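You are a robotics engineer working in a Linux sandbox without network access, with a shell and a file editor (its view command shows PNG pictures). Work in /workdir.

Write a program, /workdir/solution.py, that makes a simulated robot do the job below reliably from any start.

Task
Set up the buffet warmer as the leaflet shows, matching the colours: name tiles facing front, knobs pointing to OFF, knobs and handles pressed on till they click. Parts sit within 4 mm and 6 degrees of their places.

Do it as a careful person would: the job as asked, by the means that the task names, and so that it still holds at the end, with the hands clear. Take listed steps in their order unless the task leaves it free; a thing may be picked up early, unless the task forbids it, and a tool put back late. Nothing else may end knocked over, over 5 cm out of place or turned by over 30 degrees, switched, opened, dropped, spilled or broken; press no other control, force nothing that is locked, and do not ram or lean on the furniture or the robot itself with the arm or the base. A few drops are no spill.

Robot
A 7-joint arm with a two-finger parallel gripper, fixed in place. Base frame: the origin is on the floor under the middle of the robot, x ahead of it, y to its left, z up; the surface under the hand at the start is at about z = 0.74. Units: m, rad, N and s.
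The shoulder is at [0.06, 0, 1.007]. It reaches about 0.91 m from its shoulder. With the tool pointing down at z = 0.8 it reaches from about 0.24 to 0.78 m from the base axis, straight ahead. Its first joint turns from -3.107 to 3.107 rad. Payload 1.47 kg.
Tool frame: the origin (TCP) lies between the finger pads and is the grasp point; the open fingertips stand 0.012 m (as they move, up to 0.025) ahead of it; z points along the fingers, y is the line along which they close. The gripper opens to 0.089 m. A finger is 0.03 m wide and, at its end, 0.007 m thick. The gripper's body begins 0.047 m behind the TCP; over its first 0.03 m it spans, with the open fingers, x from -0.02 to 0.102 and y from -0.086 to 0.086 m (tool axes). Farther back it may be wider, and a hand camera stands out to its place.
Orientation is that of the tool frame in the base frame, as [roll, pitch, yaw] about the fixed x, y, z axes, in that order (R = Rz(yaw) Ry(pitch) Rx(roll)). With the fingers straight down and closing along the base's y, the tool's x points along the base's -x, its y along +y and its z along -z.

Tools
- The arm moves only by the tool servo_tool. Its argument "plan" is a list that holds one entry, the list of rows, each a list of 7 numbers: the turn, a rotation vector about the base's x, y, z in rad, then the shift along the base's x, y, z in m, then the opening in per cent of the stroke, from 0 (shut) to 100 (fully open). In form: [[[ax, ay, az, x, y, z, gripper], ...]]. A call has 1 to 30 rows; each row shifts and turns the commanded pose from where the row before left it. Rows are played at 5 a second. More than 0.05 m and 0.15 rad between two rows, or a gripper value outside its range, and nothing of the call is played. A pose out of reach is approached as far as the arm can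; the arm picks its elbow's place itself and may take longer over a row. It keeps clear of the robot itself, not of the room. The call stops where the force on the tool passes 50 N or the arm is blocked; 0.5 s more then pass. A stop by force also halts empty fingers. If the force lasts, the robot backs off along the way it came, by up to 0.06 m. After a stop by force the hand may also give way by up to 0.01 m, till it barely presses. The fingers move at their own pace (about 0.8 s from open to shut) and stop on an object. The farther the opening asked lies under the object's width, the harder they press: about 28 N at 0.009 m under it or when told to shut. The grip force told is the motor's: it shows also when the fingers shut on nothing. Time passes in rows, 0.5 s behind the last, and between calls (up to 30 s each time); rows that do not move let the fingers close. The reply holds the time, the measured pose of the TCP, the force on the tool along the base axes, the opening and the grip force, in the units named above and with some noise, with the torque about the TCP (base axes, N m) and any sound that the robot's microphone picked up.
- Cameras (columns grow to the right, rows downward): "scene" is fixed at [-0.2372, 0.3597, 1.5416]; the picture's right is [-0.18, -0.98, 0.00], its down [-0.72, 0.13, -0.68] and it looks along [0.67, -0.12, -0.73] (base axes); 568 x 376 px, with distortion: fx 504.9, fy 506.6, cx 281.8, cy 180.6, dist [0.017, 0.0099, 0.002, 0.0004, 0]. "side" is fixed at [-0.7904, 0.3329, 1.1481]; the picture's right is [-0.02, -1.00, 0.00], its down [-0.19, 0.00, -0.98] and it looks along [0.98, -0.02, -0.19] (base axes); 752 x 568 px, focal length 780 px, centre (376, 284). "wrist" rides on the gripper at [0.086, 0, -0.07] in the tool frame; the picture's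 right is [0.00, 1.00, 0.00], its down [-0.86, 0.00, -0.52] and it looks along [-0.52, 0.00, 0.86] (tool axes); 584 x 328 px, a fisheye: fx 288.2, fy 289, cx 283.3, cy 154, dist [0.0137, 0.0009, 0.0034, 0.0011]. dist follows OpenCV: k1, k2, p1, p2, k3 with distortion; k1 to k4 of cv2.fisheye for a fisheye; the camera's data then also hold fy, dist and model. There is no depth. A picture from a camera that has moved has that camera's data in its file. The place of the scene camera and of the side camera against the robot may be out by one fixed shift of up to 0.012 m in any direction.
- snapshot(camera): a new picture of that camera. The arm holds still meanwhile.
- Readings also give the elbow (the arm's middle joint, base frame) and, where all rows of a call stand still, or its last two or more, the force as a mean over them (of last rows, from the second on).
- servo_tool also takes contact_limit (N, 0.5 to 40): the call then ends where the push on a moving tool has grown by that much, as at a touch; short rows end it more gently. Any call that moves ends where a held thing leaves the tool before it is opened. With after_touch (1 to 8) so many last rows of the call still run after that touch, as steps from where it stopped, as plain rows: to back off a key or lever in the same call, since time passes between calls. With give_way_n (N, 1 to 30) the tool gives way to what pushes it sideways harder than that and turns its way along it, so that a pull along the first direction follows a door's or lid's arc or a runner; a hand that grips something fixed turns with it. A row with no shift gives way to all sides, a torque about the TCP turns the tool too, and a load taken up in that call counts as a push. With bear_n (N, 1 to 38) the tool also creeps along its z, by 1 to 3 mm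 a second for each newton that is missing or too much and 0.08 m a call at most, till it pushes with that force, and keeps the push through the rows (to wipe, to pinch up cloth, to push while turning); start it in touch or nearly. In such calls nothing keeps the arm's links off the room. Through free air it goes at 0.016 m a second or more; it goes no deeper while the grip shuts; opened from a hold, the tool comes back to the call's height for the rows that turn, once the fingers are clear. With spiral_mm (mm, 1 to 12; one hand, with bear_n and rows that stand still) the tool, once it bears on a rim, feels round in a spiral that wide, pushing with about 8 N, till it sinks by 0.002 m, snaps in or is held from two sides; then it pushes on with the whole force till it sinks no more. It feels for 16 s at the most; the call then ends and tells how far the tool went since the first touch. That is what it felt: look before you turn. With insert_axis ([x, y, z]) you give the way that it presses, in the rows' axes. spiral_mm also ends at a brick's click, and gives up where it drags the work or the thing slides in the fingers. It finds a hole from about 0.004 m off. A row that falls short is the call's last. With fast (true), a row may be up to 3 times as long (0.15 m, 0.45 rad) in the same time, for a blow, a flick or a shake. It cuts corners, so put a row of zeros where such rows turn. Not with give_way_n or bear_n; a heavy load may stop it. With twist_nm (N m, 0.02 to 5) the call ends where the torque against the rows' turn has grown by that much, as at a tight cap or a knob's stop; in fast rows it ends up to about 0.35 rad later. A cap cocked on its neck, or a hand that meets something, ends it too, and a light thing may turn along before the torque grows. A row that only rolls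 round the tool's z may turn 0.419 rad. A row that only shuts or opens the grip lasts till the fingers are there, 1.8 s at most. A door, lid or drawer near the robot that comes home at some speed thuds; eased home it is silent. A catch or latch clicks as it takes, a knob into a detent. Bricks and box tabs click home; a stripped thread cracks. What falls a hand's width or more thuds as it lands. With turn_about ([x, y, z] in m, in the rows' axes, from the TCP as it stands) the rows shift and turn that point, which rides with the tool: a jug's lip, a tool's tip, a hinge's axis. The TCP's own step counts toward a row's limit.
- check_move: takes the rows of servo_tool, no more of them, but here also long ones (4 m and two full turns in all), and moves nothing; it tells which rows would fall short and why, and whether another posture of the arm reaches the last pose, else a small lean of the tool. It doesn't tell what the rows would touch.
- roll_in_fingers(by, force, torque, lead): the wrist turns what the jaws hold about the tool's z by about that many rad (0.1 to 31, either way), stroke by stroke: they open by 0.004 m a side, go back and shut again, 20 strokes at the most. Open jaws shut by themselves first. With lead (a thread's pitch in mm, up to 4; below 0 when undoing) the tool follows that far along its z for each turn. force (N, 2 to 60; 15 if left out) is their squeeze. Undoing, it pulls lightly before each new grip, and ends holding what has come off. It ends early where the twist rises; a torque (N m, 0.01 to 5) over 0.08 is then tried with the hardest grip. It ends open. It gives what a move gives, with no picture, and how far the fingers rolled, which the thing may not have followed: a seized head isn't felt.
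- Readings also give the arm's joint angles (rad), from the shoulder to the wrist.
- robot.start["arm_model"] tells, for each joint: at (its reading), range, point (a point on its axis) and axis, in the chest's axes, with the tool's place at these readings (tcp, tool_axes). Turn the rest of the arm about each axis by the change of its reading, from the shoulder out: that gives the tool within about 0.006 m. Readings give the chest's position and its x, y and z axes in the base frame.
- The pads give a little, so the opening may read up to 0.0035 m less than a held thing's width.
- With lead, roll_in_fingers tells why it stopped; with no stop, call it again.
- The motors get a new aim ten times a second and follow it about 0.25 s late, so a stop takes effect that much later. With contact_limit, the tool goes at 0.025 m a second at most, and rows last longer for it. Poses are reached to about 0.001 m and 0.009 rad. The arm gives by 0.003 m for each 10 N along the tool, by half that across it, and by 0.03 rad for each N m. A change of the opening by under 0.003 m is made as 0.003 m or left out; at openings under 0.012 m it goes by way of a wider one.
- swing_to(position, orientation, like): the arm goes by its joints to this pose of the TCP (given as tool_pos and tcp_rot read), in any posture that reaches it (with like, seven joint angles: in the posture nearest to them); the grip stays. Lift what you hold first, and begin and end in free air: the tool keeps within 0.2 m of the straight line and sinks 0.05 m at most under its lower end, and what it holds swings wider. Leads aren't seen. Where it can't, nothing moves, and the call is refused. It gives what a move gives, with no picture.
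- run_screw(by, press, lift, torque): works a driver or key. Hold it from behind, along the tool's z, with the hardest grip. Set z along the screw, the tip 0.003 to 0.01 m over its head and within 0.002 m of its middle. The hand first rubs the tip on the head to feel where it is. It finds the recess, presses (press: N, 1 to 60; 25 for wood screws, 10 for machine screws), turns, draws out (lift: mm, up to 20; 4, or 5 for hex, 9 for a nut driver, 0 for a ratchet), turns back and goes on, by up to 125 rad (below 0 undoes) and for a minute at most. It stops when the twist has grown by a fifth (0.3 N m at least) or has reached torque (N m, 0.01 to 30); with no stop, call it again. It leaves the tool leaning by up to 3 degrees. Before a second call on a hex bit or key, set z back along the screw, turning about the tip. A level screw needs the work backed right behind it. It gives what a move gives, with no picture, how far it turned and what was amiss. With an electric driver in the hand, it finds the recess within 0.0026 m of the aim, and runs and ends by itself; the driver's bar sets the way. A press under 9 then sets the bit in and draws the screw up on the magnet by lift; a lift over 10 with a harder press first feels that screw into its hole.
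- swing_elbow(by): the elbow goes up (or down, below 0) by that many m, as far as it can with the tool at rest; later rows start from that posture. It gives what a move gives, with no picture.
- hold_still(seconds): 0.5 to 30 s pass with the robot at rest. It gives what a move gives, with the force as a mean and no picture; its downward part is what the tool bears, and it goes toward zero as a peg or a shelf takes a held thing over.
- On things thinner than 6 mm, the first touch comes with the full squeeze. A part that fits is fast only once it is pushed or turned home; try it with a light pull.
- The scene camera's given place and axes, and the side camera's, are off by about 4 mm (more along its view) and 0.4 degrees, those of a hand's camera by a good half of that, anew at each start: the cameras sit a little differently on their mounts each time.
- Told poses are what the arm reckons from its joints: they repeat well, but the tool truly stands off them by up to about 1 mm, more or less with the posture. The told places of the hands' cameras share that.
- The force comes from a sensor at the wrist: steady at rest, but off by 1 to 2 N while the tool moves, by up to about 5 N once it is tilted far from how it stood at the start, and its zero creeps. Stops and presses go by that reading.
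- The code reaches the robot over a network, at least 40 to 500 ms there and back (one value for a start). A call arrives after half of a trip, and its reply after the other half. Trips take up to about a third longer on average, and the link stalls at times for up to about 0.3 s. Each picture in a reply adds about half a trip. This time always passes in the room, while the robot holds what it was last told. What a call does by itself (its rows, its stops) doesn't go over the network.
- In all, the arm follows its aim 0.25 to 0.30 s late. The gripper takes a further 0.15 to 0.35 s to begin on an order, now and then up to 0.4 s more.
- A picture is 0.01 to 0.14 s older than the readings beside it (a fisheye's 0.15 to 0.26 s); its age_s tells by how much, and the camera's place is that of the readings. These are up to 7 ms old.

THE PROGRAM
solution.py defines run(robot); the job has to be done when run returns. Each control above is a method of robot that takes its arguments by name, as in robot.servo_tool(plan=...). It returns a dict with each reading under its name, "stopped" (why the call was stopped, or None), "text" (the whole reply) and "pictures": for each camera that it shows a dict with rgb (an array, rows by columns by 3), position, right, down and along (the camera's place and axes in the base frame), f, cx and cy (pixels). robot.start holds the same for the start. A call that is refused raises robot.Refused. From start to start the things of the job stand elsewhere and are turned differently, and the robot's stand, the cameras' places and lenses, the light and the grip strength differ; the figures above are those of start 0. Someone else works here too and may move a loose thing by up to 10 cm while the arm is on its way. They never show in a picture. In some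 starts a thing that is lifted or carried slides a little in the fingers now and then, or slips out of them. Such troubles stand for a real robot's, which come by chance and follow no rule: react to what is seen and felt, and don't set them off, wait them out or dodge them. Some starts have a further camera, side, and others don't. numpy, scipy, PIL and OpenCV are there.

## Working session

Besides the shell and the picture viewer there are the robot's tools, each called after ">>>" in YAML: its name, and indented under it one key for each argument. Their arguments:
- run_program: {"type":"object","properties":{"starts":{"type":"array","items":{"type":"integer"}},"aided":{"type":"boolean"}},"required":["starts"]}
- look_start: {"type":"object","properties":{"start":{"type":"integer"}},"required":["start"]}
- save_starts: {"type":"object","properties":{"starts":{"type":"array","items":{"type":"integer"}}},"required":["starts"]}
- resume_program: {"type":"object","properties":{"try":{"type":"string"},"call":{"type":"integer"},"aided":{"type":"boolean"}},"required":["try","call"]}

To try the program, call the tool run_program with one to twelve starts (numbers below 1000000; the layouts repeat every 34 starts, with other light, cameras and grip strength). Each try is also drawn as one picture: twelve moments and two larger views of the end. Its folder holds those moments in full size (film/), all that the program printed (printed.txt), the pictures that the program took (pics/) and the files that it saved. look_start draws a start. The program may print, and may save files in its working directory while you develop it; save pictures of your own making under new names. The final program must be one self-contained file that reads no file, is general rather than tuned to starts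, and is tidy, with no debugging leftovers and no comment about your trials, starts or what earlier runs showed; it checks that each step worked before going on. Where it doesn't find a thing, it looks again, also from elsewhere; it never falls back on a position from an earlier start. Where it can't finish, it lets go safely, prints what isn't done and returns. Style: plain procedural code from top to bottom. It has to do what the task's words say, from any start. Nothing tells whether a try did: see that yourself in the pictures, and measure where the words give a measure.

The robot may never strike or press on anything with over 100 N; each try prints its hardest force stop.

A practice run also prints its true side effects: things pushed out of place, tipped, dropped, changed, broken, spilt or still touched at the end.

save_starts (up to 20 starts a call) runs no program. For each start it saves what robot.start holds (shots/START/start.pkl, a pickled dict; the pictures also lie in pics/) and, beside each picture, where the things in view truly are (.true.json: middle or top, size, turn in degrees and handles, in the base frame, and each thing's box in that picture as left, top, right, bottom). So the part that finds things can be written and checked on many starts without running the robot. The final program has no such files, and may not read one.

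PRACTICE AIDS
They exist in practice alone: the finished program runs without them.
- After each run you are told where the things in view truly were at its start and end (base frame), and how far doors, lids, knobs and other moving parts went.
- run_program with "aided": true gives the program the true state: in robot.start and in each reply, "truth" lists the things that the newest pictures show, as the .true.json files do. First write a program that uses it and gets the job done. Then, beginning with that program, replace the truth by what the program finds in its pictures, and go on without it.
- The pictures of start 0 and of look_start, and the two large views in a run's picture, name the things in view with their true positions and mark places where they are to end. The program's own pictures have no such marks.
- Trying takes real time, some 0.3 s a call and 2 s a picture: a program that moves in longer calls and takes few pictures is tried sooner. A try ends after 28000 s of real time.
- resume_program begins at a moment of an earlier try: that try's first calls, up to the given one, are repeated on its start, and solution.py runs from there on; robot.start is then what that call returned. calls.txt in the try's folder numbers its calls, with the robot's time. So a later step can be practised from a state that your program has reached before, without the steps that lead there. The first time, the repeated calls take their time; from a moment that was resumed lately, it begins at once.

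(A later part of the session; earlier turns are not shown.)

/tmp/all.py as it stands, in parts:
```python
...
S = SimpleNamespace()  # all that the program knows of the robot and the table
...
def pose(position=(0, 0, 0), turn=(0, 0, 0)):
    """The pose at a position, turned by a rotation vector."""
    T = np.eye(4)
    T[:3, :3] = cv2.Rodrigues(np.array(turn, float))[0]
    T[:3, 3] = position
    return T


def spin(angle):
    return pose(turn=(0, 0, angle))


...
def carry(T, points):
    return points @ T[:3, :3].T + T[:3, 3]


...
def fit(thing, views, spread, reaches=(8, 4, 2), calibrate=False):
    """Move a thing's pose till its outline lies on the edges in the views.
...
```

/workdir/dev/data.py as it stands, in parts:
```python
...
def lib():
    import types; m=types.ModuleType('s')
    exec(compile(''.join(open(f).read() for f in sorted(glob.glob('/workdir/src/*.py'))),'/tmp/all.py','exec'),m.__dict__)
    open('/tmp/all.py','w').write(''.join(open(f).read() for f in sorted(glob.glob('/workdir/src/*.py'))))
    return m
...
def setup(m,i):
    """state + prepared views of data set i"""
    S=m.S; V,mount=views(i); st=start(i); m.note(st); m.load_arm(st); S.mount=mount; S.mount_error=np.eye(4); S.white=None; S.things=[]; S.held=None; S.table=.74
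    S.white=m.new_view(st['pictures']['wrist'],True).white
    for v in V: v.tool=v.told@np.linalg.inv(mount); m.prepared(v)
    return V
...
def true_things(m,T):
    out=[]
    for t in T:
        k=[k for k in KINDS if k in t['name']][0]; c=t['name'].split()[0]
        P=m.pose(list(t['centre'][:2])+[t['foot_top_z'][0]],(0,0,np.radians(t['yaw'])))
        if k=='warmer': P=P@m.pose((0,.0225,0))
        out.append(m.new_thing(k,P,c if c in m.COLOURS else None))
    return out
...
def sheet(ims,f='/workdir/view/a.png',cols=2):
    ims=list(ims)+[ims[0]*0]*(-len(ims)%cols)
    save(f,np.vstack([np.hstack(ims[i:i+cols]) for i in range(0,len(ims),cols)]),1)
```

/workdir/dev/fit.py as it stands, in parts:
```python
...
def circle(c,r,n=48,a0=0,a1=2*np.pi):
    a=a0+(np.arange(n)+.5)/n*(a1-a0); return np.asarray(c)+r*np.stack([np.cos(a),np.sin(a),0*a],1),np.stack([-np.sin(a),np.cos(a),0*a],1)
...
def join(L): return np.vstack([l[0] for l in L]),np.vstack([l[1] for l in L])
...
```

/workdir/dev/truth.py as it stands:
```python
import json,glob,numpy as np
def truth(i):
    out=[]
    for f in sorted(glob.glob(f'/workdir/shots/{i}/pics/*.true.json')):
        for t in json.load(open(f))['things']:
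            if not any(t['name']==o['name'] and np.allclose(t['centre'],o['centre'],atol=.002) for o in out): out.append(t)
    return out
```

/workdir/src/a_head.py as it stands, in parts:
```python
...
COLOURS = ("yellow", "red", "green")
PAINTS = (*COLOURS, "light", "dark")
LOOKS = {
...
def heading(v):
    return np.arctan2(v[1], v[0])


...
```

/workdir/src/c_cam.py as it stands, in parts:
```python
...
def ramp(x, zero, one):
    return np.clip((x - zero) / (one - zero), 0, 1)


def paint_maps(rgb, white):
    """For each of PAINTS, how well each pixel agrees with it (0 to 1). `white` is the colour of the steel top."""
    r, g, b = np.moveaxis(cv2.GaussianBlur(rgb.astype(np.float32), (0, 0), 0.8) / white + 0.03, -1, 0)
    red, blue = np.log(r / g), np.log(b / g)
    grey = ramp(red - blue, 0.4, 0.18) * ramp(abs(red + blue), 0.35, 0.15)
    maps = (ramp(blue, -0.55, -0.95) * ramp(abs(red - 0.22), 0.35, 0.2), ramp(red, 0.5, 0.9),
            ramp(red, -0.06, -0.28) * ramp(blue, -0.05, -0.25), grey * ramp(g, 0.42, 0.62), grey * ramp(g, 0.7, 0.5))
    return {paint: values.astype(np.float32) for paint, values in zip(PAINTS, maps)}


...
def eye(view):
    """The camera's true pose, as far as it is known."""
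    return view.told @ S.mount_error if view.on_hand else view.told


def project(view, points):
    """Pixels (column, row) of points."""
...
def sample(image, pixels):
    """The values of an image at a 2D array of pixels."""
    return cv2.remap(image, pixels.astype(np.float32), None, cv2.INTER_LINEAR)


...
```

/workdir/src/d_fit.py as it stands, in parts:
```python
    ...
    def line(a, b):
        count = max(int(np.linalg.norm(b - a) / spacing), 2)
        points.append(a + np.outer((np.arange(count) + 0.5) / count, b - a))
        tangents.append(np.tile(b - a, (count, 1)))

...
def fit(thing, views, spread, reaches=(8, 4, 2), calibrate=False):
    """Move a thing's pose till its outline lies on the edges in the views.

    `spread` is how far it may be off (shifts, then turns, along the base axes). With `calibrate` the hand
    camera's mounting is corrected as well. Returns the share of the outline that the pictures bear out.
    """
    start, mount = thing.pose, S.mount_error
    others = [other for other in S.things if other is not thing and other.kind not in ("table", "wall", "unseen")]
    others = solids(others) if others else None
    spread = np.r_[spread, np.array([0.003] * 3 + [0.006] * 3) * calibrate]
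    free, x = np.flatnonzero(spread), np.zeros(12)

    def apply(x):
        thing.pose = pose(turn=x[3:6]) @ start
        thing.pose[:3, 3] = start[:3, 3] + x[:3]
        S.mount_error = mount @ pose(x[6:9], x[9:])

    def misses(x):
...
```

View /workdir/view/a.png

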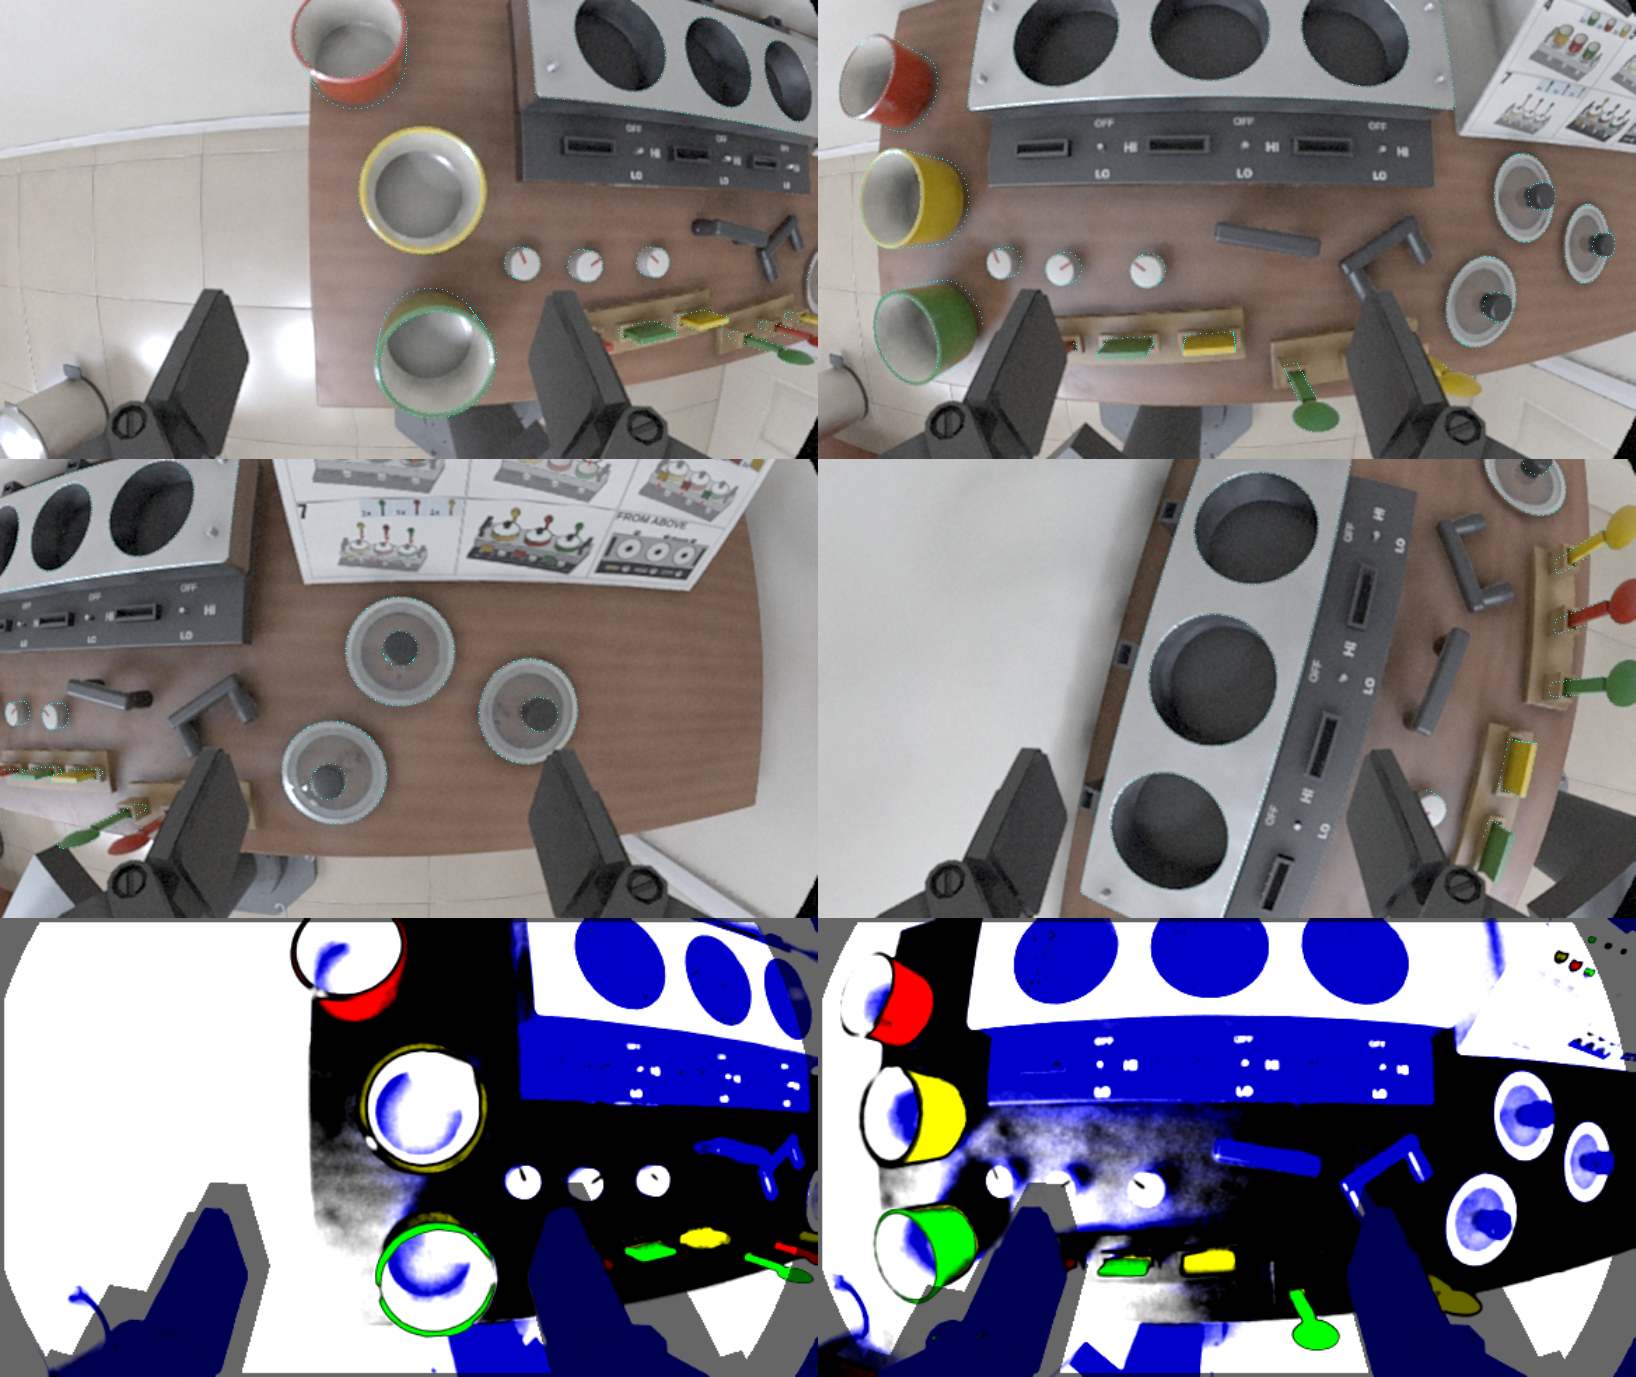

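```bash
cd /workdir && cat > dev/t11.py <<'E'
from data import *
m=lib(); S=m.S
# ortho pictures at table level in the warmer frame, for wall / leaflet geometry
ims=[]
for i in (2,3,6,27):
    V=setup(m,i); TT=true_things(m,truth(i)); w=[t for t in TT if t.kind=='warmer'][0]; S.things=TT
    m.fit(w,V,[.01,.01,.003,0,0,.05],(8,4,2,2),True)
    F=w.pose if w.pose[:3,1]@w.pose[:3,3]>0 else w.pose@m.spin(np.pi)
    u,v=np.meshgrid(np.arange(-.6,.9,.002),np.arange(.3,-.42,-.002)); P=m.carry(F,np.stack([u,v,0*u],-1))
    acc=0;n=1e-3
    for x in V:
        uv=m.project(x,P); o=m.sample(x.open,uv)[...,None]; acc=acc+o*m.sample(x.smooth,uv); n=n+o
    im=(255*np.clip(acc/n/1.8,0,1)**.6).astype(np.uint8).copy()
    for k in range(-6,9): cv2.circle(im,(int((k*.1+.6)/.002),150),2,(0,255,255),-1)
    for k in range(-4,3): cv2.circle(im,(300,int((.3-k*.1)/.002)),2,(0,255,255),-1); cv2.circle(im,(600,int((.3-k*.1)/.002)),2,(0,255,255),-1)
    ims.append(im)
    # floor level
    P[...,2]=0;acc=0;n=1e-3
    for x in V[:3]:
        uv=m.project(x,P); o=m.sample(x.open,uv)[...,None]; acc=acc+o*m.sample(x.smooth,uv); n=n+o
        break
    P2=m.carry(F,np.stack([u-.8,v,0*u],-1)); P2[...,2]=0
    im=(255*np.clip(m.sample(V[0].smooth,m.project(V[0],P2))/1.8,0,1)**.6).astype(np.uint8).copy()
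    for k in range(-4,3): cv2.circle(im,(300,int((.3-k*.1)/.002)),2,(0,255,255),-1); cv2.circle(im,(100,int((.3-k*.1)/.002)),2,(0,255,255),-1)
    ims.append(im)
sheet(ims)
E
python dev/t11.py
```

```text
(no output)
```

View /workdir/view/a.png

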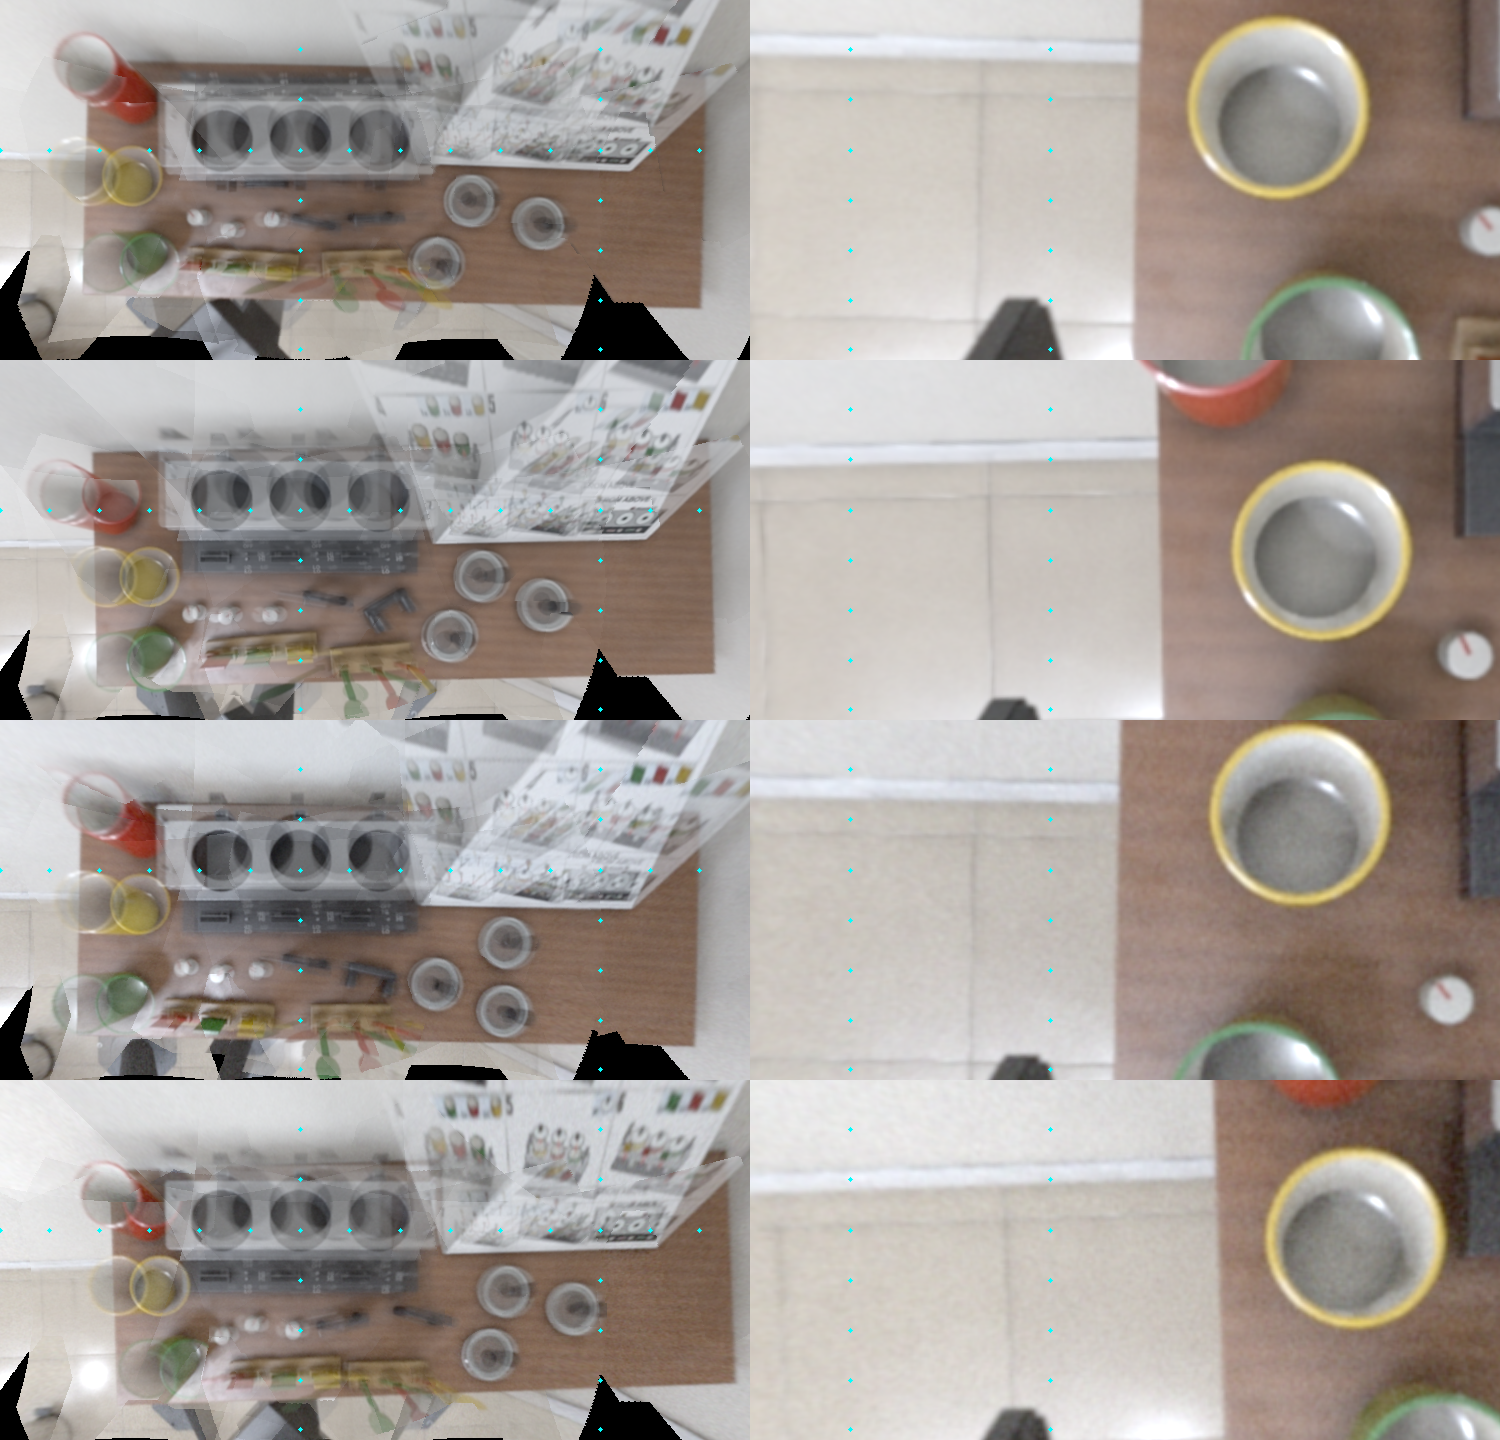

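```bash
cd /workdir && python - <<'E'
s=open('src/c_cam.py').read()
a=s.index('    maps = (ramp'); b=s.index('    return {paint')
s=s[:a]+'''    maps = (ramp(blue, -0.55, -0.95) * ramp(abs(red - 0.22), 0.35, 0.2), ramp(red + blue, 0.27, 0.55) * ramp(red, 0.2, 0.4),
            ramp(red, -0.06, -0.28) * ramp(blue, -0.05, -0.25), grey * ramp(g, 0.42, 0.62), grey * ramp(g, 0.7, 0.5),
            ramp(red - blue, 0.18, 0.4) * ramp(abs(red + blue - 0.05), 0.35, 0.2) * ramp(g, 0.9, 0.65))
'''+s[b:]
open('src/c_cam.py','w').write(s)
s=open('src/a_head.py').read()
s=s.replace('"light", "dark")','"light", "dark", "wood")')
open('src/a_head.py','w').write(s)
s=open('src/d_fit.py').read()
s=s.replace('[0.003] * 3 + [0.006] * 3','[0.003, 0.003, 0.006] + [0.006] * 3')
open('src/d_fit.py','w').write(s)
E
cat > dev/t12.py <<'E'
from data import *
import fit as Fi
m=lib(); S=m.S
def pic(v):
    T=m.eye(v); return dict(position=T[:3,3],right=T[:3,0],down=T[:3,1],along=T[:3,2],f=v.focus[0],fy=v.focus[1],cx=v.centre[0],cy=v.centre[1],dist=v.dist,model='fisheye',rgb=v.rgb)
init={2:((-.43,.81,-.29,.175),(.47,-.035)),3:((-.41,.825,-.335,.125),(.485,-.06)),6:((-.44,.80,-.335,.13),(.455,-.072)),27:((-.375,.86,-.33,.125),(.50,-.04))}
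ims=[]
for i in init:
    V=setup(m,i); TT=true_things(m,truth(i)); w=[t for t in TT if t.kind=='warmer'][0]; S.things=TT
    m.fit(w,V,[.01,.01,.003,0,0,.05],(8,4,2,2),True)
    F=w.pose if w.pose[:3,1]@w.pose[:3,3]>0 else w.pose@m.spin(np.pi)
    P=[pic(v) for v in V]
    def table(x):
        T=F@m.spin(x[4]); a,b,c,d=x[:4]
        X,t=Fi.join([Fi.line((a,c,0),(b,c,0),60),Fi.line((a,d,0),(a+.15,d,0),20),Fi.line((a,c,0),(a,d,0),20),Fi.line((b,c,0),(b,d,0),20)])
        return m.carry(T,X),t@T[:3,:3].T
    z,r,sd=Fi.fit(table,[*init[i][0],{2:-.015,3:.02,6:-.02,27:.04}[i]],P,(10,6,3,2)); print(i,'table',z*1e3,(z[1]-z[0])*1e3,(z[3]-z[2])*1e3,np.degrees(m.heading((F@m.spin(z[4]))[:3,0])),r)
    def leaf(x):
        T=F@m.pose((x[0],x[1],0),(0,0,x[2]))@m.pose(turn=(-x[3],0,0)); a,h=x[4]/2,x[5]
        X,t=Fi.join([Fi.line((-a,0,0),(a,0,0),30),Fi.line((-a,0,h),(a,0,h),30),Fi.line((-a,0,0),(-a,0,h),20),Fi.line((a,0,0),(a,0,h),20)])
        return m.carry(T,X),t@T[:3,:3].T
    z,r,sd=Fi.fit(leaf,[*init[i][1],z[4],.35,.42,.30],P[1:4]+P[6:],(16,12,8,5,3,2)); print(i,'leaflet',z*1e3,r,sd*1e3)
    im=cv2.resize((255*np.clip(V[3].rgb/V[3].white/2,0,1)**.6).astype(np.uint8),None,fx=1.4,fy=1.4)
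    for u,v in m.project(V[3],leaf(z)[0])*1.4: cv2.circle(im,(int(u),int(v)),1,(0,255,255),-1)
    ims.append(im)
    for t in TT:
        if t.kind=='crock' and t.colour=='yellow':
            c=t.pose[:3,3]
            z,r,sd=Fi.fit(lambda x:Fi.join([Fi.circle((x[0],x[1],x[2]),x[3]),Fi.circle((x[0],x[1],x[2]),x[4])]),[c[0],c[1],.816,.048,.0437],P,(3,2,1.5)); print('  rim',z*1e3)
            z2,r,sd=Fi.fit(lambda x:Fi.circle((z[0],z[1],x[0]),x[1]),[.745,.038],P[:1],(4,2,1.5)); print('  floor',z2*1e3,sd*1e3)
sheet(ims)
E
python dev/t12.py
```

```text
2 table [-429.67  808.23 -298.19  172.4   -21.43] 1237.901993435554 470.586633010786 -44.99620384390158 0.138056965013758
2 leaflet [451.44 -33.6  -35.55 315.53 372.28 300.03] 0.10426173520166945 [0.31 0.07 0.7  2.   0.5  0.07]
  rim [218.01 492.19 816.26  48.11  43.23]
  floor [734.87  40.31] [1.12 0.17]
3 table [-414.06  821.32 -344.32  125.52   21.25] 1235.3840305697865 469.833535388404 -44.947373316965745 0.1552696975206263
3 leaflet [474.64 -62.42  21.69 510.48 420.51 305.22] 0.10826874055851465 [0.21 0.08 0.65 1.65 0.42 0.12]
  rim [249.87 511.3  816.84  47.77  43.22]
  floor [763.38  38.85] [1.29 0.15]
6 table [-441.71  796.76 -337.65  132.23  -17.94] 1238.4752732914537 469.8805684216288 -45.08196695022807 0.17740089585791988
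6 leaflet [447.97 -72.9  -18.59 508.22 424.44 298.43] 0.17458232801285156 [0.18 0.09 0.64 1.28 0.3  0.19]
  rim [428.09 453.78 817.02  48.04  43.4 ]
  floor [754.61  39.74] [1.35 0.2 ]
27 table [-378.04  858.61 -336.7   131.89   36.38] 1236.6550638829228 468.5810729004649 -45.0111682728835 0.2735320411063731
27 leaflet [496.06 -40.75  29.7  523.18 424.1  305.38] 0.15741060805338367 [0.21 0.09 0.68 2.69 0.55 0.2 ]
  rim [174.07 536.82 816.53  48.11  43.3 ]
  floor [733.14  41.2 ] [1.07 0.14]
```

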